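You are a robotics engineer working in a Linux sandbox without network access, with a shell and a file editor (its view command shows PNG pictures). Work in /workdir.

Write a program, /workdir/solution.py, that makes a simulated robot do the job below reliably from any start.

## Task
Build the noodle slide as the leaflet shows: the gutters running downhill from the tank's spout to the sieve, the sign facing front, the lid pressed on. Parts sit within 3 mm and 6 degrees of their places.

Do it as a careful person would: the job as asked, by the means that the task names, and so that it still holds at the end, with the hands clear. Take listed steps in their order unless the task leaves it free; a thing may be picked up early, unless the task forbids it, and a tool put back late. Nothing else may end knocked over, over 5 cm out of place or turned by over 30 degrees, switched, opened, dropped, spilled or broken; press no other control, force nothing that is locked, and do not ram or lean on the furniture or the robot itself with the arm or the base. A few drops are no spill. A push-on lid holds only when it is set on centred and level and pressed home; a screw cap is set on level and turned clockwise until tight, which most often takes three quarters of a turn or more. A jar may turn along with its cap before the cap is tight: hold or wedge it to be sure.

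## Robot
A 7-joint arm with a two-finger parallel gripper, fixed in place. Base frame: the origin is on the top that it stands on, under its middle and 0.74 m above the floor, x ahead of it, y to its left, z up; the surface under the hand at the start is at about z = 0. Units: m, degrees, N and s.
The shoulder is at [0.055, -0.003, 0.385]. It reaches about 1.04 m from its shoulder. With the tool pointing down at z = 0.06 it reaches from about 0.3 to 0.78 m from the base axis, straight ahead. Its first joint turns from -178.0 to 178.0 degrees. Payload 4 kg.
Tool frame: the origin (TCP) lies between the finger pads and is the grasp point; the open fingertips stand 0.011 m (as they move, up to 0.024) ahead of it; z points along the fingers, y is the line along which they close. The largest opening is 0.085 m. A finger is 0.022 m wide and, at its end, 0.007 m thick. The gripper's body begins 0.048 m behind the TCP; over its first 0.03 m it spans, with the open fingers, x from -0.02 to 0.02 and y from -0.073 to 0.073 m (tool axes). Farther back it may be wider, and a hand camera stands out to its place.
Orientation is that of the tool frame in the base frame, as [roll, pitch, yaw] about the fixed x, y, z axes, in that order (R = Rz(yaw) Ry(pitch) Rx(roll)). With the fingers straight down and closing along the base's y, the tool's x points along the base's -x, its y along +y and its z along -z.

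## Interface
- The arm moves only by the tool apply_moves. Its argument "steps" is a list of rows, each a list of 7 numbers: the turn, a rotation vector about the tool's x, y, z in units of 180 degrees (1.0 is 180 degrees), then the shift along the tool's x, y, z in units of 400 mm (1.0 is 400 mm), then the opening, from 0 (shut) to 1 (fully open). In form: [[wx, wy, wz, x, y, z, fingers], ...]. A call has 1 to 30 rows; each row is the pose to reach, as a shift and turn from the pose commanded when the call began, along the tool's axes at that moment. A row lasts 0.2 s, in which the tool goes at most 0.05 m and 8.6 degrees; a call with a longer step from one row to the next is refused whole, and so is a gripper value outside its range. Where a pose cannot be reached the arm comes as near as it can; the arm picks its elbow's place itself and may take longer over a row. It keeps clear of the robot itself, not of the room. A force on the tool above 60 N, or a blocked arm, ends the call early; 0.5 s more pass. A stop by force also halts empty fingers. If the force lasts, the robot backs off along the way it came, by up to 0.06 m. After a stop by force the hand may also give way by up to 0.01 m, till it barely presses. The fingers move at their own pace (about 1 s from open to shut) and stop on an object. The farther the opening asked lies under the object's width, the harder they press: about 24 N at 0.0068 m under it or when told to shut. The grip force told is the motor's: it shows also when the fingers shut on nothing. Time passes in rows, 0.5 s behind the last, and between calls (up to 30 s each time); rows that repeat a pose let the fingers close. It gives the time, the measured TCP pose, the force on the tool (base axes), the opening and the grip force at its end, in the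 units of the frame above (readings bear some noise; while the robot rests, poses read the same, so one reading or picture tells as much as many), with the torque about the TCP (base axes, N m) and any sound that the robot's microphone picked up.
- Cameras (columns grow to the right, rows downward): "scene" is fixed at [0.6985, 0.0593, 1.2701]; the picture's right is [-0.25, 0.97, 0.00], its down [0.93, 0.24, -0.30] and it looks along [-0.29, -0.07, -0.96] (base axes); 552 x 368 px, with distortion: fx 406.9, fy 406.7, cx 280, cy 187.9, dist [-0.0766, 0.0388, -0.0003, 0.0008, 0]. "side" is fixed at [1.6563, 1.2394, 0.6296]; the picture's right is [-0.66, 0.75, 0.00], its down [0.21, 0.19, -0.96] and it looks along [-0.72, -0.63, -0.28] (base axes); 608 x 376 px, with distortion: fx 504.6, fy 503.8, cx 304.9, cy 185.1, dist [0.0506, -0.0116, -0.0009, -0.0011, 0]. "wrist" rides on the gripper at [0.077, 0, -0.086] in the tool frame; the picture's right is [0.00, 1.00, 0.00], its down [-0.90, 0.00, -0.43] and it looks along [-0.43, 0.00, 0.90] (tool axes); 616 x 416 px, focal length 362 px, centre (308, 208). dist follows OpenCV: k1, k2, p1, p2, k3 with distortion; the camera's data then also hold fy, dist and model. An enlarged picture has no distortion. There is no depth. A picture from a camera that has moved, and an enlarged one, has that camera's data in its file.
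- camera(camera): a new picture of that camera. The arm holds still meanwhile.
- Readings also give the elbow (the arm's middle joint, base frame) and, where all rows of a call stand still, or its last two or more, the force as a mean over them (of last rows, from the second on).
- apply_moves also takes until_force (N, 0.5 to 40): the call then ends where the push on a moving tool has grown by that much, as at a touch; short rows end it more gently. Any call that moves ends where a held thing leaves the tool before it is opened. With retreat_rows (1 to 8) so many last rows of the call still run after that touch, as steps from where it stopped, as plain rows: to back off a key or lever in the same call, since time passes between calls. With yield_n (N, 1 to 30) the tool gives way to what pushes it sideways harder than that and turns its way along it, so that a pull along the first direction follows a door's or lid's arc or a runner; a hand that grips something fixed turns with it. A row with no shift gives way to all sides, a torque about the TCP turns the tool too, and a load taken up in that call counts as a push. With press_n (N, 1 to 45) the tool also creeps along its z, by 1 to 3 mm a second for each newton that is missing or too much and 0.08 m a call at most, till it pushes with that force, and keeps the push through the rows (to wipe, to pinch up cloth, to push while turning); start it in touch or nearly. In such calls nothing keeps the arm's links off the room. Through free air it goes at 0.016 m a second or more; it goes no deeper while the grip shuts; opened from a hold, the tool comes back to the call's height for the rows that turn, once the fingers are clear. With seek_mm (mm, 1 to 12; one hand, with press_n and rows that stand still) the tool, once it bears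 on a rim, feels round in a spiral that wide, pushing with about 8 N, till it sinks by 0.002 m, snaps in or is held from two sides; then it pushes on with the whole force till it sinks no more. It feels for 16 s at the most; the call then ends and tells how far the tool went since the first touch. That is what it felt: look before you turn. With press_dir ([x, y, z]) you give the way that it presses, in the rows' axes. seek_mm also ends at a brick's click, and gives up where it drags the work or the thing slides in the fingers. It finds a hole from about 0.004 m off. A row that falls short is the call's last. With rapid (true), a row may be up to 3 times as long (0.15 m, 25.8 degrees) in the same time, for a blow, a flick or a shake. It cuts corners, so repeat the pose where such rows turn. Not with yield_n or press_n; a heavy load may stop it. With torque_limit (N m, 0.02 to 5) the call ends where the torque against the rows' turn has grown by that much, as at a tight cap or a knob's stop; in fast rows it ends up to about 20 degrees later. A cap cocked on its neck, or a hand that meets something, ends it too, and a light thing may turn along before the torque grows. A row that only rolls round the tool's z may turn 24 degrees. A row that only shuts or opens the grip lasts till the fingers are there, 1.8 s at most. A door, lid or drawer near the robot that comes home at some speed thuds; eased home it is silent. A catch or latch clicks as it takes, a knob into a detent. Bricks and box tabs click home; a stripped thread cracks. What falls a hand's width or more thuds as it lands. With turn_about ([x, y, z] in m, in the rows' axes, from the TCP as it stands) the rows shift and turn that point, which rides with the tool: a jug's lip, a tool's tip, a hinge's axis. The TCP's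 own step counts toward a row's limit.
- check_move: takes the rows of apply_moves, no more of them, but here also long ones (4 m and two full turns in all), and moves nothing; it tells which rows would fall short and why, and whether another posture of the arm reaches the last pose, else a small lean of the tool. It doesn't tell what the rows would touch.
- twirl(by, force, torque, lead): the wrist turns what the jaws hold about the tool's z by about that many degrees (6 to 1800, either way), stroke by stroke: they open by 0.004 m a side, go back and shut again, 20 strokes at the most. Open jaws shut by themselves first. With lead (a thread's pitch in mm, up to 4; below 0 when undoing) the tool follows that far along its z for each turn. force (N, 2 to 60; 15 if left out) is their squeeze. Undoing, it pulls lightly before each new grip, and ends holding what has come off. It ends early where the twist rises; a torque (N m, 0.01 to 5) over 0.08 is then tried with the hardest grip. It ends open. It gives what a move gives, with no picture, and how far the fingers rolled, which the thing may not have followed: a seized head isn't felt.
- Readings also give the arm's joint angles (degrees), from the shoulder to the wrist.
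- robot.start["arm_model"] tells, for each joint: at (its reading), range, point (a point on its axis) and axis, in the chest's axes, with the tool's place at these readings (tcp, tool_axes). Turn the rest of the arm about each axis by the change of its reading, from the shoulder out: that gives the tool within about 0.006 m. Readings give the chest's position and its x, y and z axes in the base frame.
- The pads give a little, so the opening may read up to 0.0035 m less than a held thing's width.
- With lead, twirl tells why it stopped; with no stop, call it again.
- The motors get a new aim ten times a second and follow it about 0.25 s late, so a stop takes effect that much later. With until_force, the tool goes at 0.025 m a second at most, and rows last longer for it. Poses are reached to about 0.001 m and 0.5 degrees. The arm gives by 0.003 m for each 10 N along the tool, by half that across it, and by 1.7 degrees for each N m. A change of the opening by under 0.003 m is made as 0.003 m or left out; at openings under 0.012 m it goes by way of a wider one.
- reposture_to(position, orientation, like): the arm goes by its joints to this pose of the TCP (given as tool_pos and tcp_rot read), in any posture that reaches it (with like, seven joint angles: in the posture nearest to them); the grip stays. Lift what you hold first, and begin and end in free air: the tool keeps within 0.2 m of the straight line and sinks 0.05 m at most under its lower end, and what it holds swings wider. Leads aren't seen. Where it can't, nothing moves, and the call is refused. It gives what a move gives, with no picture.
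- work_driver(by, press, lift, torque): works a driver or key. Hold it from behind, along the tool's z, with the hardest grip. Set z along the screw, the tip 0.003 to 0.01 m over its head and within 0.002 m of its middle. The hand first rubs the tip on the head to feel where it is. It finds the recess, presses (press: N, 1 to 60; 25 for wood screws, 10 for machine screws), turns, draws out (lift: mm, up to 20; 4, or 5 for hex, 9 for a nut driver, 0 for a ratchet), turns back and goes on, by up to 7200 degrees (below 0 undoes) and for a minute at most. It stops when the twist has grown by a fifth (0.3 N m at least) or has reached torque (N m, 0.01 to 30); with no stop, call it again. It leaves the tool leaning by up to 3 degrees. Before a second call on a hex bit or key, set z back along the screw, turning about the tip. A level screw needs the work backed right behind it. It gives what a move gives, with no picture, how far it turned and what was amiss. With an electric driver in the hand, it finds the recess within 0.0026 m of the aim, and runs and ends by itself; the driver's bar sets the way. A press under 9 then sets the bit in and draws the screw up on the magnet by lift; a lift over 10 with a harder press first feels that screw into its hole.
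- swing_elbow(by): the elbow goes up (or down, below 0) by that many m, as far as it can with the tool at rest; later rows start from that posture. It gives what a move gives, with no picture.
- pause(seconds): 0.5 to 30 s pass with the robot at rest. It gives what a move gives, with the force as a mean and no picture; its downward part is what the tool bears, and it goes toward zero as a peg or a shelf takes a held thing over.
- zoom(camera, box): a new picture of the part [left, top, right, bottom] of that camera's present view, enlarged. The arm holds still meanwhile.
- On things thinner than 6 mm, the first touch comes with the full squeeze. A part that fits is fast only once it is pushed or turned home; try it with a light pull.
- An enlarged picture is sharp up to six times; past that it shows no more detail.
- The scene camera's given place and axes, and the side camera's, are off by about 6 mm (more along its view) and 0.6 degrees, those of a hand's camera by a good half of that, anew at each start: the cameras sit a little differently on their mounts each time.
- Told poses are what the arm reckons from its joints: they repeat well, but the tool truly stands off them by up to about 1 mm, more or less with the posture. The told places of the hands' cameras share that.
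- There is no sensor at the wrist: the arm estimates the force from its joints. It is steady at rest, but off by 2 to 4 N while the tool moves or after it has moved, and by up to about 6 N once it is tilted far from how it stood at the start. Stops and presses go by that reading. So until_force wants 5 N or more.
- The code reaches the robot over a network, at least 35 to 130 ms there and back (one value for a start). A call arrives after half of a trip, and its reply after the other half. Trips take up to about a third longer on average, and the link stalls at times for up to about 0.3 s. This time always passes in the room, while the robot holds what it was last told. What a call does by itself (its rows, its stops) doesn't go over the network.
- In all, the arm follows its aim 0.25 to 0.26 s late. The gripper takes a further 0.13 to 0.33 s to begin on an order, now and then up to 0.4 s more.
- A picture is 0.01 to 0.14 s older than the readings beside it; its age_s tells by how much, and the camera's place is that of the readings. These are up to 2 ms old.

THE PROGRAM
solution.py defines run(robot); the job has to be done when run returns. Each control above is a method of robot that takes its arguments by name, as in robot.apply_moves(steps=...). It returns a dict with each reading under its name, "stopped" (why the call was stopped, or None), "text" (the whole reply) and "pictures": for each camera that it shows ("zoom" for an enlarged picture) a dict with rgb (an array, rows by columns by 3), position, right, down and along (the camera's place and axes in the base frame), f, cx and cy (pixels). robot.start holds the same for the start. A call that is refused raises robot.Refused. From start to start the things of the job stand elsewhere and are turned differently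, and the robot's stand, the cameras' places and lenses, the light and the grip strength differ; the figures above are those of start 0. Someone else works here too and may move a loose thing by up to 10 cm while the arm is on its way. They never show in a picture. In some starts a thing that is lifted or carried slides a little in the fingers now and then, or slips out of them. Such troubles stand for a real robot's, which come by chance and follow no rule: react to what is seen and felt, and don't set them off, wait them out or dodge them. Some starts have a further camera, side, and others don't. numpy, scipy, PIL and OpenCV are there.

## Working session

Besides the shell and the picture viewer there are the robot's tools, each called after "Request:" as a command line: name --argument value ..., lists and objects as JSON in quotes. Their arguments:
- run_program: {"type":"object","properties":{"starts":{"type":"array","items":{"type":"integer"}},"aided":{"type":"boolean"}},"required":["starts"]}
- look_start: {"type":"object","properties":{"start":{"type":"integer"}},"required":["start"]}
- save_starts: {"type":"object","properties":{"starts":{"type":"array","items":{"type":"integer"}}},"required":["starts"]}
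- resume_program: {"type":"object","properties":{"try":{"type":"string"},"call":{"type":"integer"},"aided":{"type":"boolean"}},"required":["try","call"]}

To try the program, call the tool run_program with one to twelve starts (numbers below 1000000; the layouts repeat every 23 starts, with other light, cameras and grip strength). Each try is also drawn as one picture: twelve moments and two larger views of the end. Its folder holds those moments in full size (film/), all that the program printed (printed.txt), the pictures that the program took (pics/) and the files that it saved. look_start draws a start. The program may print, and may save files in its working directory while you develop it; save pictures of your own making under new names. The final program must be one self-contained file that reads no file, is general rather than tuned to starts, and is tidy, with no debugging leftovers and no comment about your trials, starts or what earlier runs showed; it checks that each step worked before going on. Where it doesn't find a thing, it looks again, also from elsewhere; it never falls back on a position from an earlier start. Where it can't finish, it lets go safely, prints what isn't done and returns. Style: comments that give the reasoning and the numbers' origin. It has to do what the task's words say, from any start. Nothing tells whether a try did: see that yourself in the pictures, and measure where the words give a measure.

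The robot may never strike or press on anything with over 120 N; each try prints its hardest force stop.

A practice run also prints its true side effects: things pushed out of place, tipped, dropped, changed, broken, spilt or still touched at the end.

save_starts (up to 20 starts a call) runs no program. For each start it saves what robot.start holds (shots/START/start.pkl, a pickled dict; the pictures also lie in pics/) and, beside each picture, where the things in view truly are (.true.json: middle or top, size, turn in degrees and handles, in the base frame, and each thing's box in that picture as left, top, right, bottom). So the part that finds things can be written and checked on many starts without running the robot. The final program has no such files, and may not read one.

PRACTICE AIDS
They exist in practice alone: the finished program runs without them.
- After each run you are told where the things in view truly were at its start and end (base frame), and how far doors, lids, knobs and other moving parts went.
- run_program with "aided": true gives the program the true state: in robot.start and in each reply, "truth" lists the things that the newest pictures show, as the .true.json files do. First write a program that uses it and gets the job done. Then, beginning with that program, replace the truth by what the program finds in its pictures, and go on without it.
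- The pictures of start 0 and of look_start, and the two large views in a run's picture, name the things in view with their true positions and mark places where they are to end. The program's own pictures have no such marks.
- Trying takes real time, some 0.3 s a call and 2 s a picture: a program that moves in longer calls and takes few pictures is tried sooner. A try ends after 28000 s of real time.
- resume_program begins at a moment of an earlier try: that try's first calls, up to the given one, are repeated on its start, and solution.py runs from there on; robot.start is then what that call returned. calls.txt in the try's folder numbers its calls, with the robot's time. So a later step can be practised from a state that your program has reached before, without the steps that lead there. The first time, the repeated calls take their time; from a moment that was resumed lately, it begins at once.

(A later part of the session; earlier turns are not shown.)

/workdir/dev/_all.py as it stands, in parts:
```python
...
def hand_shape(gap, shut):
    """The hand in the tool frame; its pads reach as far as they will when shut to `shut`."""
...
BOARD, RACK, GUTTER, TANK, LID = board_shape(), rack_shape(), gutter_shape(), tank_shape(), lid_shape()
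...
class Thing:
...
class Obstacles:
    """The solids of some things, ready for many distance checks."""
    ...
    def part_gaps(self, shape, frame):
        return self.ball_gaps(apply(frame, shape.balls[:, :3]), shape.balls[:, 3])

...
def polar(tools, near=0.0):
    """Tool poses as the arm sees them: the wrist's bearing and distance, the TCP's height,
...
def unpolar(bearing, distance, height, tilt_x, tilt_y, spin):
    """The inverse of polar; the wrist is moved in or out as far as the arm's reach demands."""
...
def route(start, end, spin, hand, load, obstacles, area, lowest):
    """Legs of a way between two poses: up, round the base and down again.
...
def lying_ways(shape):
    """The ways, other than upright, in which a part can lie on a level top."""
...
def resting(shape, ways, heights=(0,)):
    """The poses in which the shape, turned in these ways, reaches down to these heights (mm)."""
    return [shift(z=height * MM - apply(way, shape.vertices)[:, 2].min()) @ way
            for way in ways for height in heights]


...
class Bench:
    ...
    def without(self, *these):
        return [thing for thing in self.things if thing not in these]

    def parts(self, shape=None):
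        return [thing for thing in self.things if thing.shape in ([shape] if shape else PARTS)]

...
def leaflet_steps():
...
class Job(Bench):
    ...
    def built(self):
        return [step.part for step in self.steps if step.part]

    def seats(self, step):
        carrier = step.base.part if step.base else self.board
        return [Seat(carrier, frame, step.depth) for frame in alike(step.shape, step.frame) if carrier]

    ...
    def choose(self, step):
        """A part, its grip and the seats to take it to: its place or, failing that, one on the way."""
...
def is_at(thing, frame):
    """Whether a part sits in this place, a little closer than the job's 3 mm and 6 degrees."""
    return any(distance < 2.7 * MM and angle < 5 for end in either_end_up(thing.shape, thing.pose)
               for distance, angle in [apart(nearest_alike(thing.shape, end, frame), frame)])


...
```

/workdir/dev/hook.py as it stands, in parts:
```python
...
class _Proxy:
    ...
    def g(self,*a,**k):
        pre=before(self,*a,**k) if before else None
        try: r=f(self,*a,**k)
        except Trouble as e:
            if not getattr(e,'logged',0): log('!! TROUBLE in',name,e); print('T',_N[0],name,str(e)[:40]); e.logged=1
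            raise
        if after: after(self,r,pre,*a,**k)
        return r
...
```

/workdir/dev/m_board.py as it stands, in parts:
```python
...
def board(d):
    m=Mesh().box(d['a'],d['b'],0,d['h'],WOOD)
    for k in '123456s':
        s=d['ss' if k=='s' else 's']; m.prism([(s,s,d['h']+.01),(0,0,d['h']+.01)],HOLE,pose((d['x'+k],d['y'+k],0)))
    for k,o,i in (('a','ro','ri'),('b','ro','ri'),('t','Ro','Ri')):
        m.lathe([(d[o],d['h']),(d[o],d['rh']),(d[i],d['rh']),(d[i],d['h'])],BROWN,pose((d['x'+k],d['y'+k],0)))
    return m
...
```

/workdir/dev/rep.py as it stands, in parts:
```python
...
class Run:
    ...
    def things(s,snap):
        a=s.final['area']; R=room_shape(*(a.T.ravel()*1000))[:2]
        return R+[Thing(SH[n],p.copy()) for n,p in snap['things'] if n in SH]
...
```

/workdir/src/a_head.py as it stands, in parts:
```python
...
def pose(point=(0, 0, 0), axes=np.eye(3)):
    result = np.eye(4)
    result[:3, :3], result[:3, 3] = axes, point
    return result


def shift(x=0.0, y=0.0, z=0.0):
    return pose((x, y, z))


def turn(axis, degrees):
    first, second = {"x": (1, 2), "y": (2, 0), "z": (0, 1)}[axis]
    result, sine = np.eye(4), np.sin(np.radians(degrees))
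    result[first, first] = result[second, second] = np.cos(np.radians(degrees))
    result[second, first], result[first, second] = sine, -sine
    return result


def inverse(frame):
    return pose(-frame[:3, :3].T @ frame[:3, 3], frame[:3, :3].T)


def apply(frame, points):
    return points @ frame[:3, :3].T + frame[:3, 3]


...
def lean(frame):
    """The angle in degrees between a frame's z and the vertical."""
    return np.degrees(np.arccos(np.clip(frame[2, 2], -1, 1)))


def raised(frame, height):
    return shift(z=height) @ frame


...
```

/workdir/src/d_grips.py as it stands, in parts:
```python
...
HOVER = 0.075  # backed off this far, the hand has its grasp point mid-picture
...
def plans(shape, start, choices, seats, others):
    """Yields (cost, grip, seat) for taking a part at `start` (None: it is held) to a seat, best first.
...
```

```bash
cd /workdir/dev && export OMP_NUM_THREADS=1 OPENBLAS_NUM_THREADS=1 && cat > t_choose.py <<'E'
from rep import *
import types
def job_at(name,k):
    r=Run(name); j=Job.__new__(Job); j.steps=leaflet_steps(); j.things=r.things(r.S[9]['before']); j.area=r.final['area']; j.table=j.things[0]
    j.board=[t for t in j.things if t.shape is BOARD][0]; j.rack=[t for t in j.things if t.shape is RACK][0]; j.board_home=j.board.pose
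    for s in j.steps[:k]:
        s.part=[t for t in j.parts(s.shape) if t not in j.built()][0]; s.part.pose=j.seats(s)[0].pose
    return j
def solve(j,step,verbose=True):
    out=[]; t0=time.time()
    for _ in range(4):
        try: th,g,seats=j.choose(step)
        except Trouble as e: out.append('NONE'); break
        a=th.pose@g.pose; c,_,seat=next(plans(th.shape,None,[g],seats,j.without(th))); b=seat.pose@g.pose
        hand=hand_shape(g.opening,round(g.width))
        r1=route(unpolar(0,.38,.45,0,0,0),a@shift(z=-HOVER),0,hand,None,Obstacles(j.things),j.area,0)
        r2=route(raised(a,.03),raised(b,.043),polar(a)[5],hand_shape(round(g.width),round(g.width)),Thing(th.shape,inverse(g.pose)),Obstacles(j.without(th)),j.area,0)
        out.append(f'{seat.carrier.shape.name}/{lean(seat.pose):.0f} w{g.width:.0f} tilt {180-lean(a):.0f}>{180-lean(b):.0f} c{c:.1f}'+('' if r1 else ' NOROUTE1')+('' if r2 else ' NOROUTE2'))
        th.pose=seat.pose; th.fallen=lean(seat.pose)>30
        if seat.carrier is j.table and lean(seat.pose)<30:
            z=seat.pose; th.pose=shift(*z[:2,3])@turn('z',np.degrees(np.arctan2(z[1,0],z[0,0])))
        if is_at(th,j.seats(step)[0].pose): break
    else: out.append('LOOP')
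    return ' -> '.join(out)+f' ({time.time()-t0:.0f}s)'
if __name__=='__main__':
    if sys.argv[1]=='sign':
        for n in sys.argv[2:]:
            j=job_at(n,16); print(n,solve(j,j.steps[16]),'| lid',solve(j,j.steps[17]),flush=True)
    else:
        rng=np.random.default_rng(int(sys.argv[1]))
        for k in map(int,sys.argv[2].split(',')):
            n=rng.choice(sys.argv[3:]); j=job_at(n,k); s=j.steps[k]; th=[t for t in j.parts(s.shape) if t not in j.built()][0]
            j.things=[t for t in j.things if t is th or t.shape is not s.shape or t in j.built()]
            ways=lying_ways(s.shape); w=ways[rng.integers(len(ways))]@turn('z',rng.uniform(0,90) if s.shape.turns==4 else 0)
            while True:
                p=shift(rng.uniform(.15,.55),rng.uniform(-.5,.5)); h=26 if (np.abs(apply(inverse(j.board.pose),p[:3,3])[:2])<[.2,.11]).all() else 0
                w0=resting(s.shape,[w],(h+.3,))[0]; th.pose=p@turn('z',rng.uniform(0,360))@shift(*-apply(w0,s.shape.centre)[:2])@w0
                if Obstacles(j.without(th,j.table)).part_gaps(s.shape,raised(th.pose,.0015)).min()>0: break
            th.fallen=True; print(n[-6:],k,s.shape.name,f'lean {lean(w):.0f} at',np.round(th.middle,2),solve(j,s),flush=True)
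E
timeout 550 python3 t_choose.py sign 014_start1 015_start0 015_start2 015_start3 015_start4 > /tmp/a.txt 2>&1 & sleep 1; timeout 550 python3 t_choose.py 0 0,1,4,5,6,7,8,9,9,10,11,12,13,14,14,15,15,17,17 014_start1 015_start0 015_start2 015_start3 015_start4 > /tmp/b.txt 2>&1; wait; cat /tmp/a.txt /tmp/b.txt
```

```text
014_start1 board/0 w40 tilt 15>15 c1.0 (1s) | lid tank/0 w18 tilt 0>0 c2.1 (2s)
015_start0 table/92 w40 tilt 2>2 c6.5 -> board/0 w40 tilt 32>60 c5.9 (4s) | lid tank/0 w18 tilt 0>0 c2.2 (1s)
015_start2 table/92 w40 tilt 2>2 c6.4 -> board/0 w40 tilt 32>60 c3.0 (5s) | lid tank/0 w18 tilt 0>0 c2.2 (2s)
015_start3 NONE (3s) | lid tank/0 w18 tilt 0>0 c2.2 (1s)
015_start4 table/90 w11 tilt 0>0 c4.5 -> board/0 w11 tilt 30>60 c4.4 (3s) | lid tank/0 w18 tilt 0>0 c2.1 (1s)
start4 0 cup lean 180 at [0.5  0.04 0.02] NONE (30s)
start2 1 cup lean 90 at [0.41 0.12 0.05] board/0 w49 tilt 45>45 c3.1 (1s)
start2 4 1-ring pole lean 90 at [0.51 0.43 0.02] NONE (2s)
start4 5 2-ring pole lean 90 at [0.28 0.09 0.04] board/0 w29 tilt 31>60 c4.4 (3s)
start3 6 3-ring pole lean 90 at [0.48 0.29 0.02] board/0 w29 tilt 30>60 c3.2 (3s)
start0 7 4-ring pole lean 90 at [0.33 0.3  0.02] board/0 w29 tilt 15>75 c3.7 (4s)
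start3 8 5-ring pole lean 90 at [0.4  0.43 0.01] board/0 w29 tilt 31>60 c3.0 (3s)
start1 9 6-ring pole lean 90 at [0.55 0.45 0.02] board/0 w29 tilt 30>60 c2.9 (4s)
start4 9 6-ring pole lean 90 at [0.54 0.39 0.02] board/0 w29 tilt 15>75 c3.6 (2s)
start3 10 gutter lean 83 at [ 0.52 -0.46  0.02] NONE (1s)
start2 11 gutter lean 83 at [ 0.51 -0.27  0.02] NONE (3s)
start3 12 gutter lean 175 at [ 0.49 -0.35  0.02] NONE (4s)
start0 13 gutter lean 83 at [ 0.48 -0.49  0.02] NONE (5s)
start4 14 gutter lean 83 at [ 0.53 -0.37  0.02] NONE (7s)
start1 14 gutter lean 83 at [ 0.3  -0.07  0.05] NONE (1s)
start1 15 tank lean 90 at [0.5  0.38 0.04] NONE (17s)
start4 15 tank lean 90 at [ 0.55 -0.18  0.02] 6-ring pole/0 w56 tilt 60>30 c1.4 (1s)
start0 17 lid lean 143 at [0.47 0.17 0.02] table/143 w58 tilt 7>7 c7.4 -> tank/0 w58 tilt 53>90 c5.1 (7s)
start4 17 lid lean 180 at [0.45 0.36 0.01] NONE (27s)
```

```bash
cd /workdir && wc -l src/*.py dev/hook.py && cat build.sh && cat src/a_head.py src/b_shapes.py
```

```text
   84 src/a_head.py
  261 src/b_shapes.py
  160 src/c_space.py
  170 src/d_grips.py
   51 src/e_colours.py
  169 src/f_sight.py
  134 src/g_search.py
  102 src/h_arm.py
  182 src/i_bench.py
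  327 src/j_job.py
   71 dev/hook.py
 1711 total
#!/bin/bash
# build.sh [final] [extra.py]
cd /workdir; cat src/*.py > solution.py
if [ "$1" != final ]; then cat dev/hook.py $1 >> solution.py; fi
python3 -c "import ast;ast.parse(open('solution.py').read())" && wc -l solution.py
"""Builds the noodle slide in the leaflet's order.

Every part has a small mesh model. The hand camera finds a part by its colours
and then fits the model's edges to the pictures: on the table, in the fingers
and in its place. A planner picks a grip that is clear of everything both where
the part is and where it goes. Lengths are in metres unless a comment says mm.
"""
import contextlib
import functools
import heapq
import itertools

import cv2
import numpy as np
from scipy.spatial.transform import Rotation

MM = 0.001
UP = np.array([0.0, 0.0, 1.0])


# ---------------------------------------------------------------- rigid poses

def pose(point=(0, 0, 0), axes=np.eye(3)):
    result = np.eye(4)
    result[:3, :3], result[:3, 3] = axes, point
    return result


def shift(x=0.0, y=0.0, z=0.0):
    return pose((x, y, z))


def turn(axis, degrees):
    first, second = {"x": (1, 2), "y": (2, 0), "z": (0, 1)}[axis]
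    result, sine = np.eye(4), np.sin(np.radians(degrees))
    result[first, first] = result[second, second] = np.cos(np.radians(degrees))
    result[second, first], result[first, second] = sine, -sine
    return result


def inverse(frame):
    return pose(-frame[:3, :3].T @ frame[:3, 3], frame[:3, :3].T)


def apply(frame, points):
    return points @ frame[:3, :3].T + frame[:3, 3]


def nudge(vector):
    """The pose of a small shift and rotation vector."""
    return pose(vector[:3], Rotation.from_rotvec(vector[3:]).as_matrix())


def twist(frame):
    return np.r_[frame[:3, 3], Rotation.from_matrix(frame[:3, :3]).as_rotvec()]


def apart(a, b):
    """Distance and angle in degrees between two poses."""
    step = twist(inverse(a) @ b)
    return np.linalg.norm(step[:3]), np.degrees(np.linalg.norm(step[3:]))


def between(a, b, share):
    return a @ nudge(twist(inverse(a) @ b) * share)


def lean(frame):
    """The angle in degrees between a frame's z and the vertical."""
    return np.degrees(np.arccos(np.clip(frame[2, 2], -1, 1)))


def raised(frame, height):
    return shift(z=height) @ frame


def unit(vectors):
    return vectors / np.maximum(np.linalg.norm(vectors, axis=-1, keepdims=True), 1e-12)


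def wrap(degrees):
    return (degrees + 180) % 360 - 180


# --------------------------------------------------------------------- shapes
# Sizes are in mm, measured by fitting these models to close-up pictures.

TABLE, WOOD, CREAM, GREEN, NODE, BROWN, WHITE, BLUE, WEAVE, HOLE, PAPER, PRINT, UNKNOWN = range(13)


class Shape:
    """A coloured mesh for the camera, and boxes and tubes for clearance checks."""

    def __init__(self, name, turns=1):
        self.name = name
        self.turns = turns  # symmetry about z: it looks the same this often in a turn (0: round)
        self.vertices, self.faces, self.colours, self.solids = [], [], [], []

    def sweep(self, rings, colours, frame=np.eye(4)):
        """Joins rings of points by four-sided faces."""
        rings = np.array(rings, float) * MM
        count, size = rings.shape[:2]
        first = sum(map(len, self.vertices))
        ring, at = np.meshgrid(np.arange(count - 1) * size, np.arange(size), indexing="ij")
        after = (at + 1) % size
        corners = np.stack([ring + at, ring + after, ring + size + after, ring + size + at], -1)
        colours = np.array(colours)
        self.vertices.append(apply(frame, rings.reshape(-1, 3)))
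        self.faces.append(first + corners.reshape(-1, 4))
        self.colours.append(np.broadcast_to(
            colours[:, None] if colours.ndim == 1 else colours, ring.shape).ravel())
        return self

    def lathe(self, profile, colours, frame=np.eye(4), sides=32):
        """A round body from (radius, height) pairs."""
        angles = np.arange(sides) * 2 * np.pi / sides
        # Corners stand out by as much as the flats fall short of the circle.
        circle = np.c_[np.cos(angles), np.sin(angles)] * 2 / (1 + np.cos(np.pi / sides))
        return self.sweep([np.c_[r * circle, np.full(sides, z)] for r, z in profile], colours, frame)

    def prism(self, profile, colours, frame=np.eye(4)):
        """A four-sided body from (half length, half width, height) triples."""
        return self.sweep([[(a, b, z), (-a, b, z), (-a, -b, z), (a, -b, z)] for a, b, z in profile],
                          colours, frame)

    def block(self, a, b, low, high, colours, frame=np.eye(4)):
        self.prism([(0, 0, low), (a, b, low), (a, b, high), (0, 0, high)], colours, frame)
        return self.solid_box(a, b, low, high, frame)

    def patch(self, a, b, colour, frame):
        """A flat mark on a face, such as the mouth of a hole."""
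        return self.prism([(a, b, 0.02), (0, 0, 0.02)], colour, frame)

    def solid_box(self, a, b, low, high, frame=np.eye(4)):
        centre = frame @ shift(z=(low + high) / 2 * MM)
        self.solids.append((centre, np.array([a, b, (high - low) / 2]) * MM, False))
        return self

    def solid_tube(self, inner, outer, low, high, frame=np.eye(4)):
        centre = frame @ shift(z=(low + high) / 2 * MM)
        middle, half = ((outer + inner) / 2, (outer - inner) / 2) if inner else (0, outer)
        self.solids.append((centre, np.array([middle, half, (high - low) / 2]) * MM, True))
        return self

    def finish(self):
        """Lists the edges with the two faces that meet in each."""
        self.vertices, self.faces, self.colours = map(
            np.concatenate, (self.vertices, self.faces, self.colours))
        quads = self.vertices[self.faces]
        self.normals = unit(np.cross(quads[:, 2] - quads[:, 0], quads[:, 3] - quads[:, 1]))
        sides = {}
        for face, corners in enumerate(self.faces):
            for ends in zip(corners, np.roll(corners, -1)):
                sides.setdefault(tuple(sorted(ends)), []).append(face)
        edges = np.array([(*ends, faces[0], faces[-1]) for ends, faces in sides.items()])
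        length = np.linalg.norm(self.vertices[edges[:, 0]] - self.vertices[edges[:, 1]], axis=1)
        self.edges = edges[length > 0.1 * MM]
        left, right = self.edges[:, 2], self.edges[:, 3]
        # An edge shows where the surface bends by over 25 degrees, changes colour or ends.
        self.marked = (((self.normals[left] * self.normals[right]).sum(1) < 0.9)
                       | (self.colours[left] != self.colours[right]) | (left == right))
        low, high = self.vertices.min(0), self.vertices.max(0)
        self.centre, self.height = (low + high) / 2, high[2]
        self.radius = np.linalg.norm(self.vertices - self.centre, axis=1).max()
        return self

    def balls(self):
        """Rows of (x, y, z, radius) that fill the solids, for checks of a moving body."""
        def spread(reach, radius):
            return np.linspace(-reach, reach, 1 + int(np.ceil(2 * reach / max(1.3 * radius, 6 * MM))))

        result = []
        for frame, (a, b, c), round_ in self.solids:
            radius = min(b, c) if round_ else min(a, b, c, 10 * MM)
            if round_:
                ring = a + b - radius
                angles = spread(np.pi * ring, radius) / max(ring, 1e-9)
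                points = [(ring * np.cos(angle), ring * np.sin(angle), z)
                          for angle in angles for z in spread(c - radius, radius / 2)]
            else:
                points = list(itertools.product(*(spread(half - radius, radius) for half in (a, b, c))))
            result.append(np.c_[apply(frame, np.array(points)), np.full(len(points), radius)])
        return np.concatenate(result)


def at_mm(x=0.0, y=0.0, z=0.0):
    return shift(x * MM, y * MM, z * MM)


# The board's x runs along it, away from the tank; its inscribed front faces -y.
BOARD_TOP = 26
POLE_HOLES = {1: (-40, -75.5), 2: (105, -75.5), 3: (165, 17.5),
              4: (70, 77.5), 5: (-75, 77.5), 6: (-187, 77.5)}
SIGN_HOLE = (-85, 7.5)
CUP_RINGS = ((-5, 2.5), (85, 2.5))
TUB_RING = (-148, -63.7)
RACK_TOP = 22
RACK_HOLES = [(x, y) for x in (-90, -30, 30) for y in (-30, 30)]
RACK_SIGN_HOLE = (95, 30)
TENON = 15  # every peg is this long, and ends in a 3 mm taper
GUTTER_RIM = at_mm(z=40.3) @ turn("y", 5)  # the channel falls by 5 degrees towards +x


def board_shape():
    shape = Shape("board").block(220, 127.5, 0, BOARD_TOP, WOOD)
    for hole in POLE_HOLES.values():
        shape.patch(7.2, 7.2, HOLE, at_mm(*hole, BOARD_TOP))
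    shape.patch(5.2, 5.2, HOLE, at_mm(*SIGN_HOLE, BOARD_TOP))
    for centre, inner, outer in [(c, 25.5, 29.9) for c in CUP_RINGS] + [(TUB_RING, 56.1, 61)]:
        frame = at_mm(*centre, BOARD_TOP)
        shape.lathe([(outer, 0), (outer, 5.5), (inner, 5.5), (inner, 0)], BROWN, frame)
        shape.solid_tube(inner, outer, 0, 6, frame)
    return shape.finish()


def rack_shape():
    shape = Shape("rack").block(115, 55, 0, RACK_TOP, WOOD)
    for hole in RACK_HOLES:
        shape.patch(7.7, 7.7, HOLE, at_mm(*hole, RACK_TOP))
    shape.patch(5.7, 5.7, HOLE, at_mm(*RACK_SIGN_HOLE, RACK_TOP))
    return shape.solid_box(137, 11, 0, 6).finish()  # with the tabs that screw it down


def pole_shape(rings):
    top = 35 + 40 * rings
    shape = Shape(f"{rings}-ring pole", turns=4)
    shape.prism([(0, 0, 0), (5.2, 5.2, 0), (7, 7, 3), (7, 7, TENON)], CREAM)
    shape.prism([(7, 7, top - TENON), (7, 7, top - 3), (5.2, 5.2, top), (0, 0, top)], CREAM)
    profile = [(0, TENON), (13.7, TENON), (14.45, TENON + 0.8)]
    for ring in range(rings):
        profile += [(14.45, 36.2 + 40 * ring), (14.7, 37.5 + 40 * ring), (14.45, 38.8 + 40 * ring)]
    profile += [(14.45, top - TENON - 0.8), (13.7, top - TENON), (0, top - TENON)]
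    shape.lathe(profile, [GREEN] * 2 + [GREEN, NODE, NODE] * rings + [GREEN] * 3, sides=24)
    return shape.solid_tube(0, 14.7, TENON, top - TENON).solid_box(7, 7, 0, top).finish()


def gutter_shape():
    angles = np.linspace(np.pi, 0, 13)
    rings = [[(x, r * np.cos(a), -r * np.sin(a)) for x, r in ((-85, 18), (85, 18), (85, 22), (-85, 22))]
             for a in angles]
    rings = [[np.mean(rings[0], 0)] * 4] + rings + [[np.mean(rings[-1], 0)] * 4]
    colours = [[CREAM] * 4] + [[CREAM, CREAM, GREEN, CREAM]] * 12 + [[CREAM] * 4]
    shape = Shape("gutter").sweep(rings, colours, GUTTER_RIM)
    # The high end is closed by a dark green wall.
    wall = [[(x, r * np.cos(a), 0.05 - r * np.sin(a) - (0 if r else 8)) for a in angles]
            for x, r in ((-84, 0), (-84, 19), (-78, 19), (-78, 0))]
    shape.sweep(wall, GREEN, GUTTER_RIM).block(17, 17, 0, 20, WOOD)
    for half_width, depth in ((22, 7), (19.5, 14), (13, 22)):
        shape.solid_box(85, half_width, -depth, 0, GUTTER_RIM)
    return shape.finish()


def tank_shape():
    spout = at_mm(29, 0, 31.5) @ turn("y", 101.5)
    shape = Shape("tank").block(17, 17, 0, 20, WOOD)
    shape.lathe([(0, 20), (28, 20), (28, 80), (23.9, 80), (23.9, 25), (0, 25)], GREEN)
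    shape.lathe([(0, -4), (5, -4), (5, 27.7), (0, 27.7)], CREAM, spout, sides=16)
    return shape.solid_tube(0, 28, 20, 80).solid_tube(0, 5, 0, 28, spout).finish()


def lid_shape():
    profile = [(0, 0), (21.2, 0), (24, 4), (24, 7), (28.9, 7), (28.9, 12), (8.9, 12),
               (8.9, 26.6), (7.4, 28.1), (0, 28.1)]
    shape = Shape("lid", turns=0).lathe(profile, [WOOD] * 6 + [BROWN] * 3)
    return shape.solid_tube(0, 24, 0, 7).solid_tube(0, 29, 7, 12).solid_tube(0, 9, 12, 28).finish()


def sign_shape():
    """Its two faces are lettered alike and look along y, as the board's front does."""
    shape = Shape("sign", turns=2).prism([(0, 0, 0), (3.2, 3.2, 0), (5, 5, 3), (5, 5, TENON)], BROWN)
    shape.block(11.8, 11.6, TENON, 22.8, BROWN).block(5.7, 5.5, 22.8, 65.3, BROWN)
    shape.block(19.9, 5.5, 65.3, 174.8, BLUE)
    for side in (0, 180):
        face = turn("z", side) @ at_mm(y=-5.5) @ turn("x", 90)
        shape.patch(19.8, 3, WHITE, face @ at_mm(y=68.4)).patch(9, 42, PRINT, face @ at_mm(y=127))
    return shape.solid_box(5, 5, 0, TENON).finish()


def cup_shape():
    wall = [(24.45, z) for z in (0, 12.1, 13.8, 24, 35.9, 40, 41.7, 48)]
    profile = [(0, 0), *wall, (20.85, 48), (20.85, 5.2), (0, 5.2)]
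    shape = Shape("cup", turns=0).lathe(profile, [WHITE] + [WHITE, BLUE] * 3 + [WHITE] * 4)
    return shape.solid_tube(20.8, 24.5, 0, 48).solid_tube(0, 24, 0, 5).finish()


def tub_shape():
    profile = [(0, 0), (55, 0), (55, 10.6), (55, 13.2), (55, 26.6), (55, 29.2), (55, 36), (49.8, 36),
               (49.8, 5), (0, 5)]
    shape = Shape("tub", turns=0).lathe(profile, [WOOD, WOOD, BROWN, WOOD, BROWN] + [WOOD] * 4)
    return shape.solid_tube(49.8, 55, 0, 36).solid_tube(0, 55, 0, 5).finish()


def sieve_shape():
    profile = [(0, 0), (36.2, 0), (46, 22), (55.8, 22), (55.8, 36), (51.7, 36), (51.7, 26), (43.8, 26),
               (33.9, 4), (0, 4)]
    shape = Shape("sieve", turns=0).lathe(profile, WEAVE)
    shape.solid_tube(51.7, 55.8, 22, 36).solid_tube(43, 55, 22, 26)
    return shape.solid_tube(34, 44, 4, 22).solid_tube(0, 37, 0, 4).finish()


def leaflet_shape():
    """A sheet that leans back on a strut, with its foot along y."""
    sheet = at_mm(z=4) @ turn("y", -28)
    shape = Shape("leaflet").block(1, 209, 0, 305, PAPER, sheet)
    return shape.solid_box(60, 209, 0, 100, at_mm(x=-120)).finish()


def stand_shape():
    """The plate, pedestal, first link and post of the robot's own stand."""
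    shape = Shape("stand").block(103, 173, 75, 101, UNKNOWN, at_mm(22.5, 42.5))
    for x, y, radius, high in ((60, 0, 80, 75), (60, 0, 50, 440), (-44, 169, 28, 1000)):
        shape.lathe([(radius, 0), (radius, high), (0, high)], UNKNOWN, at_mm(x, y), sides=16)
        shape.solid_tube(0, radius, 0, high, at_mm(x, y))
    return shape.finish()


def fingertip(gap):
    """How far the tips stand ahead of the TCP: the fingers swing on 57 mm links."""
    return 24.3 - 57.15 + np.sqrt(57.15 ** 2 - (gap / 2 - 5.3) ** 2)


@functools.cache
def hand_shape(gap, shut):
    """The hand in the tool frame; its pads reach as far as they will when shut to `shut`."""
    shape, tip, half = Shape("hand"), fingertip(gap), gap / 2
    for side in (1, -1):
        shape.block(11, 3.75, tip - 37, fingertip(shut), UNKNOWN, at_mm(y=side * (half + 3.75)))
        shape.block(8, 3, tip - 37, tip - 6, UNKNOWN, at_mm(y=side * (half + 8)))
        shape.block(14, 9, tip - 54, tip - 34, UNKNOWN, at_mm(y=side * (half + 9)))
    shape.block(20, half + 31, -90, min(tip - 52, -48), UNKNOWN)
    for side in (1, -1):
        shape.block(20, 9, -60, tip - 48, UNKNOWN, at_mm(y=side * (half + 20)))
    shape.solid_tube(0, 41, -145, -78).solid_tube(0, 48, -330, -140)
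    shape.solid_box(25, 23, -113, -77, at_mm(x=78))  # the camera
    shape.solid_box(48, 49, -166, -124, at_mm(x=48)).solid_box(12, 21, -123, -79, at_mm(x=-47))
    return shape.finish()


LEAFLET, STAND = leaflet_shape(), stand_shape()
BOARD, RACK, GUTTER, TANK, LID = board_shape(), rack_shape(), gutter_shape(), tank_shape(), lid_shape()
SIGN, CUP, TUB, SIEVE = sign_shape(), cup_shape(), tub_shape(), sieve_shape()
POLES = {rings: pole_shape(rings) for rings in range(1, 7)}
```

```bash
cd /workdir && cat src/c_space.py src/d_grips.py
```

```text
# ---------------------------------------------------------- reach and clearance

SHOULDER = np.array([0.06, 0.0, 0.385])  # this and the links' lengths are from arm_model
UPPER_ARM, FOREARM, WRIST_TO_TCP = 0.4208, 0.3143, 0.3095
# Shoulder to wrist: the elbow's limits allow 0.243 to 0.735.
SHORTEST, LONGEST = 0.252, 0.722
FAR = 0.03  # gaps wider than this are all equally good


class Thing:
    def __init__(self, shape, frame=np.eye(4)):
        self.shape, self.pose = shape, frame
        self.fallen = False  # if so, it may lean on something

    @property
    def middle(self):
        return apply(self.pose, self.shape.centre)


class Obstacles:
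    """The solids of some things, ready for many distance checks."""

    def __init__(self, things):
        solids = [(thing.pose @ frame, half, round_, owner) for owner, thing in enumerate(things)
                  for frame, half, round_ in thing.shape.solids]
        frames, self.halves, self.round, self.owners = map(np.array, zip(*solids))
        self.axes, self.centres = frames[:, :3, :3], frames[:, :3, 3]
        self.own_stand = np.array([thing.shape is STAND for thing in things])
        bounds = self.halves.copy()
        bounds[self.round, :2] = bounds[self.round, :2].sum(1, keepdims=True)
        self.bounds = np.einsum("sij,sj->si", np.abs(self.axes), bounds)

    def ball_gaps(self, centres, radii):
        """For each thing, its least distance to any of the balls, up to FAR."""
        low, high = (centres - radii[:, None]).min(0) - FAR, (centres + radii[:, None]).max(0) + FAR
        near = ((self.centres + self.bounds > low) & (self.centres - self.bounds < high)).all(1)
        local = (centres - self.centres[near, None]) @ self.axes[near]
        halves, round_ = self.halves[near, None], self.round[near]
        beyond = np.abs(local) - halves
        off_wall = np.hypot(local[round_, :, 0], local[round_, :, 1]) - halves[round_, :, 0]
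        beyond[round_, :, 0] = -1
        beyond[round_, :, 1] = np.abs(off_wall) - halves[round_, :, 1]
        distance = np.linalg.norm(np.maximum(beyond, 0), axis=2) + np.minimum(beyond.max(2), 0)
        result = np.full(len(self.own_stand), FAR)
        np.minimum.at(result, self.owners[near], (distance - radii).min(1, initial=FAR))
        return result

    def part_gaps(self, shape, frame):
        return self.ball_gaps(apply(frame, shape.balls[:, :3]), shape.balls[:, 3])

    def gaps(self, tool, hand, load=None):
        """The same for the hand, the forearm and `load`, a thing posed in the tool frame."""
        elbow, wrist = elbow_and_wrist(tool)
        # The robot swings its elbow clear of its own stand by itself.
        forearm = self.ball_gaps(np.linspace(wrist, elbow, 7), np.linspace(0.055, 0.07, 7))
        result = np.minimum(np.where(self.own_stand, FAR, forearm), self.part_gaps(hand, tool))
        return np.minimum(result, self.part_gaps(load.shape, tool @ load.pose)) if load else result


def elbow_and_wrist(tools):
    """Where these joints are with the elbow straight up, the arm's usual posture."""
    wrist = tools[..., :3, 3] - WRIST_TO_TCP * tools[..., :3, 2]
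    span = np.linalg.norm(wrist - SHOULDER, axis=-1, keepdims=True)
    along = (wrist - SHOULDER) / span
    foot = (UPPER_ARM ** 2 - FOREARM ** 2 + span ** 2) / (2 * span)
    upward = unit(UP - along * along[..., 2:])
    return SHOULDER + foot * along + np.sqrt(np.maximum(UPPER_ARM ** 2 - foot ** 2, 0)) * upward, wrist


def polar(tools, near=0.0):
    """Tool poses as the arm sees them: the wrist's bearing and distance, the TCP's height,
    then the tool's tilt (two numbers) and spin relative to the plane of the arm."""
    wrist = tools[..., :3, 3] - WRIST_TO_TCP * tools[..., :3, 2] - SHOULDER
    bearing = np.arctan2(wrist[..., 1], wrist[..., 0])
    axes = Rotation.from_rotvec(-bearing[..., None] * UP).as_matrix() @ tools[..., :3, :3]
    hinge = np.cross(-UP, axes[..., 2])
    tilt = unit(hinge) * np.arccos(np.clip(-axes[..., 2, 2:], -1, 1))
    upright = Rotation.from_rotvec(-tilt).as_matrix() @ axes
    spin = near + wrap(np.degrees(np.arctan2(upright[..., 1, 0], upright[..., 0, 0])) - near)
    return np.stack([np.degrees(bearing), np.hypot(wrist[..., 0], wrist[..., 1]), tools[..., 2, 3],
                     np.degrees(tilt[..., 0]), np.degrees(tilt[..., 1]), spin], -1)


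def unpolar(bearing, distance, height, tilt_x, tilt_y, spin):
    """The inverse of polar; the wrist is moved in or out as far as the arm's reach demands."""
    tool = (turn("z", bearing) @ nudge(np.radians([0, 0, 0, tilt_x, tilt_y, 0]))
            @ turn("z", spin) @ turn("x", 180))
    rise = height - WRIST_TO_TCP * tool[2, 2] - SHOULDER[2]
    distance = np.clip(distance, *np.sqrt(np.maximum(np.square([SHORTEST, LONGEST]) - rise ** 2, 0.01)))
    wrist = SHOULDER + apply(turn("z", bearing), np.array([distance, 0, rise]))
    return pose(wrist + WRIST_TO_TCP * tool[:3, 2], tool[:3, :3])


def strain(tools):
    """A cost for awkward tool poses, infinite for those out of reach."""
    elbow, wrist = elbow_and_wrist(tools)
    span = np.linalg.norm(wrist - SHOULDER, axis=-1)
    bend = np.degrees(np.arccos(np.clip((unit(wrist - elbow) * tools[..., :3, 2]).sum(-1), -1, 1)))
    bearing, _, _, tilt_x, tilt_y, spin = np.moveaxis(np.abs(polar(tools)), -1, 0)
    # Past a spin of about 135 degrees the arm swings its elbow sideways to spare its last joint.
    cost = (np.hypot(tilt_x, tilt_y) / 40 + tilt_x / 80 + spin / 300 + np.maximum(spin - 120, 0) / 12
            + np.maximum(0.27 - span, 0) * 30 + np.maximum(span - 0.69, 0) * 30)
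    feasible = (span > SHORTEST) & (span < LONGEST) & (bend < 112) & (spin < 165) & (bearing < 135)
    return np.where(feasible, cost, np.inf)


def line(start, end, step=0.01):
    """Poses from `start` to `end`, about `step` or 2 degrees apart, without the first."""
    distance, angle = apart(start, end)
    count = 1 + int(max(distance / step, angle / 2))
    return [between(start, end, share) for share in np.linspace(0, 1, count + 1)[1:]]


def route(start, end, spin, hand, load, obstacles, area, lowest):
    """Legs of a way between two poses: up, round the base and down again.

    Takes the lowest way that keeps 25 mm clear, or else the one that keeps most clear.
    A load is kept away from the table's open edges, over which it could fall.
    """
    def room(tool):
        return obstacles.gaps(tool, hand, load).min()

    def arc(level, bulge):
        numbers = ends[0] + (ends[1] - ends[0]) * shares
        numbers[:, 1:2] += bulge * np.sin(np.pi * shares)
        numbers[:, 2] = np.linspace(max(level, start[2, 3]), max(level, end[2, 3]), len(shares))
        return np.array([unpolar(*row) for row in numbers])

    def risk(bulge):
        x, y, _ = (arc(0, bulge) @ load.pose)[:, :3, 3].T
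        to_edge = np.min([area[1, 0] - x, y - area[0, 1], area[1, 1] - y], 0)
        return 2.5 * np.maximum(0.18 - to_edge, 0).mean()

    ends = polar(start, spin), polar(end)
    count = 2 + int(np.max(np.abs(ends[1] - ends[0]) / [2.5, 0.02, 0.02, 5, 5, 8]))
    shares = np.linspace(0, 1, count)[:, None]
    wanted = [min(0.025, room(tool) - 0.001) for tool in (start, end)]
    bulges = {bulge: 0.5 * abs(bulge) + (risk(bulge) if load else 0)
              for bulge in (0, 0.04, -0.04, 0.08, -0.08, -0.13, 0.16)}
    levels = np.arange(max(min(start[2, 3], end[2, 3]), lowest), 0.64, 0.03)
    best, best_lack = None, np.inf
    for level, bulge in sorted(itertools.product(levels, bulges), key=lambda o: o[0] + bulges[o[1]]):
        tools = arc(level, bulge)
        elbow, wrist = elbow_and_wrist(tools)
        if (unit(wrist - elbow) * tools[:, :3, 2]).sum(1).min() < np.cos(np.radians(114)):
            continue
        # Close to either end, the way needn't be roomier than that end is.
        lack = 0.0
        for tool in [*tools[1:-1], *line(start, tools[0], 0.03), *line(end, tools[-1], 0.03)]:
            need = min(0.025, *(near + 0.1 * apart(tool, at)[0] for near, at in zip(wanted, (start, end))))
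            lack = max(lack, need - room(tool))
            if lack >= best_lack:
                break
        if lack < best_lack:
            best, best_lack = [line(start, tools[0]), list(tools[1:]), line(tools[-1], end)], lack
        if best_lack == 0:
            break
    return best if best_lack < 0.015 else None


# ---------------------------------------------------------------------- grips

HOVER = 0.075  # backed off this far, the hand has its grasp point mid-picture


class Grip:
    """The tool's pose in a part's frame, with the part's width and the opening to come in with (mm)."""

    def __init__(self, frame, width, opening, cost):
        self.pose, self.width, self.opening, self.cost = frame, width, opening, cost


def pinches(point, width, depth, headings, pitches, rolls=(0,), margins=(9, 4), cost=0.0):
    """Grips from above at `point`, which lies `depth` behind the fingertips.

    The heading is the camera's side; the pitch turns the hand about its closing line.
    """
    result = []
    for heading, pitch, roll, margin in itertools.product(headings, pitches, rolls, margins):
        frame = (at_mm(*point) @ turn("z", heading) @ turn("x", 180 + roll) @ turn("y", pitch)
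                 @ at_mm(z=depth - fingertip(width)))
        extra = abs(roll) / 15 + (margins[0] - margin) / 8
        result.append(Grip(frame, width, round(min(width + 2 * margin, 85)), cost + extra))
    return result


@functools.cache
def grips(shape):
    round_about, slight = range(0, 360, 15), (0, -8, 8, -16, 16, -24, 24, -32, 32)
    steep = slight + (-45, 45, -60, 60, -75, 75, -90, 90)
    if shape is CUP:
        return pinches((0, 0, 33), 49, 15, round_about, steep)
    if shape is TANK:
        # With the spout on the camera's side, the tank's turn can be seen in the hand.
        return [grip for heading in round_about for grip in pinches(
            (0, 0, 62), 56, 16, [heading], steep, cost=max(abs(wrap(heading)) - 40, 0) / 40)]
    if shape is LID:
        return [grip for depth in (5, 3) for grip in pinches(
            (0, 0, 20), 17.8, depth, round_about, slight, cost=(5 - depth) / 4)]
    if shape in (TUB, SIEVE):
        # Both are wider than the hand opens, so it pinches the wall; the sieve's is 10 mm deep.
        radius, width, height, depths = (52.4, 5.2, 26, (10,)) if shape is TUB else (53.7, 4.1, 32, (4, 2))
        return [grip for angle, depth in itertools.product(round_about, depths) for grip in pinches(
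            (radius * np.cos(np.radians(angle)), radius * np.sin(np.radians(angle)), height), width, depth,
            (angle + 90, angle - 90), slight, margins=(7, 4), cost=(depths[0] - depth) / 4)]
    if shape is GUTTER:
        # Taken a little towards the camera's end, that end stays in the picture.
        return [grip for side in (1, -1) for grip in pinches(
            apply(GUTTER_RIM, np.array([side * 12 * MM, 0, 0])) / MM, 44, 15, [90 - side * 90], slight,
            rolls=(0, -8, 8, -16, 16, -24, 24), margins=(7, 3))]
    if shape is SIGN:
        every = range(-105, 106, 15)
        return [grip for height, cost in ((152, 0), (120, 0.3), (90, 0.6)) for depth in (14, 6, 3)
                for width, headings in ((39.8, (90, 270)), (11, (0, 180)))
                for grip in pinches((0, 0, height), width, depth, headings, every, cost=cost + (14 - depth) / 20)]
    top = shape.height / MM - TENON
    return [grip for depth in (16, 9) for grip in pinches(
        (0, 0, top - 17), 29, depth, round_about, steep, cost=(16 - depth) / 10)]


@functools.cache
def spare_grips(shape):
    """Grips from all sides, for a part that has fallen over."""
    round_about, both_ways = range(0, 360, 15), (0, 180)
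    if shape is GUTTER:  # across the channel, or by the foot
        sites = [((x, 0, 37 - x / 11), 44, (8,), both_ways, 0) for x in (-12, 12)]
        sites += [((0, y, 6), 34, (8, 2), (90, 270), 0.3) for y in (-8, 0, 8)]
        sites += [((0, 0, 8), 34, (6,), both_ways, 0.3)]
    elif shape is LID:  # by the knob, or across the disc
        sites = [((0, 0, 20), 17.8, (4,), round_about, 0), ((0, 0, 9.5), 57.8, (8, 4), round_about, 1)]
    elif shape in (CUP, TANK):
        width, heights = (49, (24, 34)) if shape is CUP else (56, (48, 62))
        sites = [((0, 0, height), width, (12, 6), round_about, 0) for height in heights]
    elif shape.turns == 4:  # held far from its middle, a lying pole may swing in the fingers
        middle = shape.height / MM / 2
        sites = [((0, 0, middle + lever), 29, (10, 5), round_about, lever / 60)
                 for lever in np.arange(0, middle - 22, 30)]
    else:
        sites = []
    return grips(shape) + [
        grip for point, width, depths, headings, cost in sites for depth in depths for grip in pinches(
            point, width, depth, headings, range(-180, 180, 15), cost=cost + (depths[0] - depth) / 10)]


def crowding(tool, grip, obstacles):
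    """A cost for how close the hand comes to things on its way in to `tool`."""
    hand, back = hand_shape(grip.opening, round(grip.width)), tool @ shift(z=-HOVER)
    gaps = 0.02
    for frame in (tool, tool @ shift(z=-0.02), tool @ shift(z=-0.045), back, raised(tool, 0.03),
                  raised(tool, 0.08), raised(back, 0.08)):
        gaps = np.minimum(gaps, obstacles.gaps(frame, hand))
        if gaps.min() < 0.5 * MM:
            return np.inf
    return (3 * (1 - gaps / 0.02) ** 3).sum()


class Seat:
    """A place for a part: what carries it, where in that thing's frame, and how deep it goes in (mm)."""

    def __init__(self, carrier, frame, depth, cost=0.0):
        self.carrier, self.frame, self.depth, self.cost = carrier, frame, depth, cost

    @property
    def pose(self):
        return self.carrier.pose @ self.frame


def plans(shape, start, choices, seats, others):
    """Yields (cost, grip, seat) for taking a part at `start` (None: it is held) to a seat, best first.

    Reach is cheap to judge and clearance is not, so clearance is worked out only for
    those pairs that are still the best on what is known of them.
    """
    def reach(frame, frames):
        return np.maximum(strain(frame @ frames), strain(frame @ frames @ shift(z=-HOVER)))

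    @functools.cache
    def scene(seat):
        return Obstacles(others + [Thing(shape, seat.pose if seat else start)])

    frames, first = np.array([grip.pose for grip in choices]), np.array([grip.cost for grip in choices])
    if start is not None:
        first = first + reach(start, frames)
    # Each grip enters the queue alone, and is paired with the seats once it has proved clear.
    queue = [(first[which], 0, which, 0) for which in np.nonzero(np.isfinite(first))[0]]
    heapq.heapify(queue)
    goals, known = np.array([seat.pose for seat in seats]), {}

    def crowded(tool, grip, seat):
        key = (np.round(tool, 5) + 0.0).tobytes(), grip.opening
        if key not in known:
            known[key] = crowding(tool, grip, scene(seat))
        return known[key]

    while queue and seats:
        cost, stage, which, at = heapq.heappop(queue)
        grip = choices[which]
        if stage == 0:
            costs = cost + reach(goals, grip.pose) + [seat.cost for seat in seats]
            if start is not None and np.isfinite(costs).any():
                costs += crowded(start @ grip.pose, grip, None)
            entries = [(costs[at], 1, which, at) for at in range(len(seats))]
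        elif stage == 1:
            entries = [(cost + crowded(goals[at] @ grip.pose, grip, seats[at]), 2, which, at)]
        else:
            entries = []
            yield cost, grip, seats[at]
        for entry in entries:
            if np.isfinite(entry[0]):
                heapq.heappush(queue, entry)


def alike(shape, frame):
    """The poses in which a part looks the same as in `frame`."""
    count = shape.turns or 24
    return [frame @ turn("z", 360 * step / count) for step in range(count)]


def nearest_alike(shape, frame, reference):
    """Of the poses that look like `frame`, the one turned most like `reference`."""
    step = inverse(frame) @ reference
    angle = np.degrees(np.arctan2(step[1, 0] - step[0, 1], step[0, 0] + step[1, 1]))
    return frame @ turn("z", round(angle * shape.turns / 360) * 360 / shape.turns if shape.turns else angle)


def either_end_up(shape, frame):
    """A pole's two ends are alike, so it has two poses where any other part has one."""
    return [frame, frame @ shift(z=shape.height) @ turn("x", 180)] if shape.turns == 4 else [frame]
```

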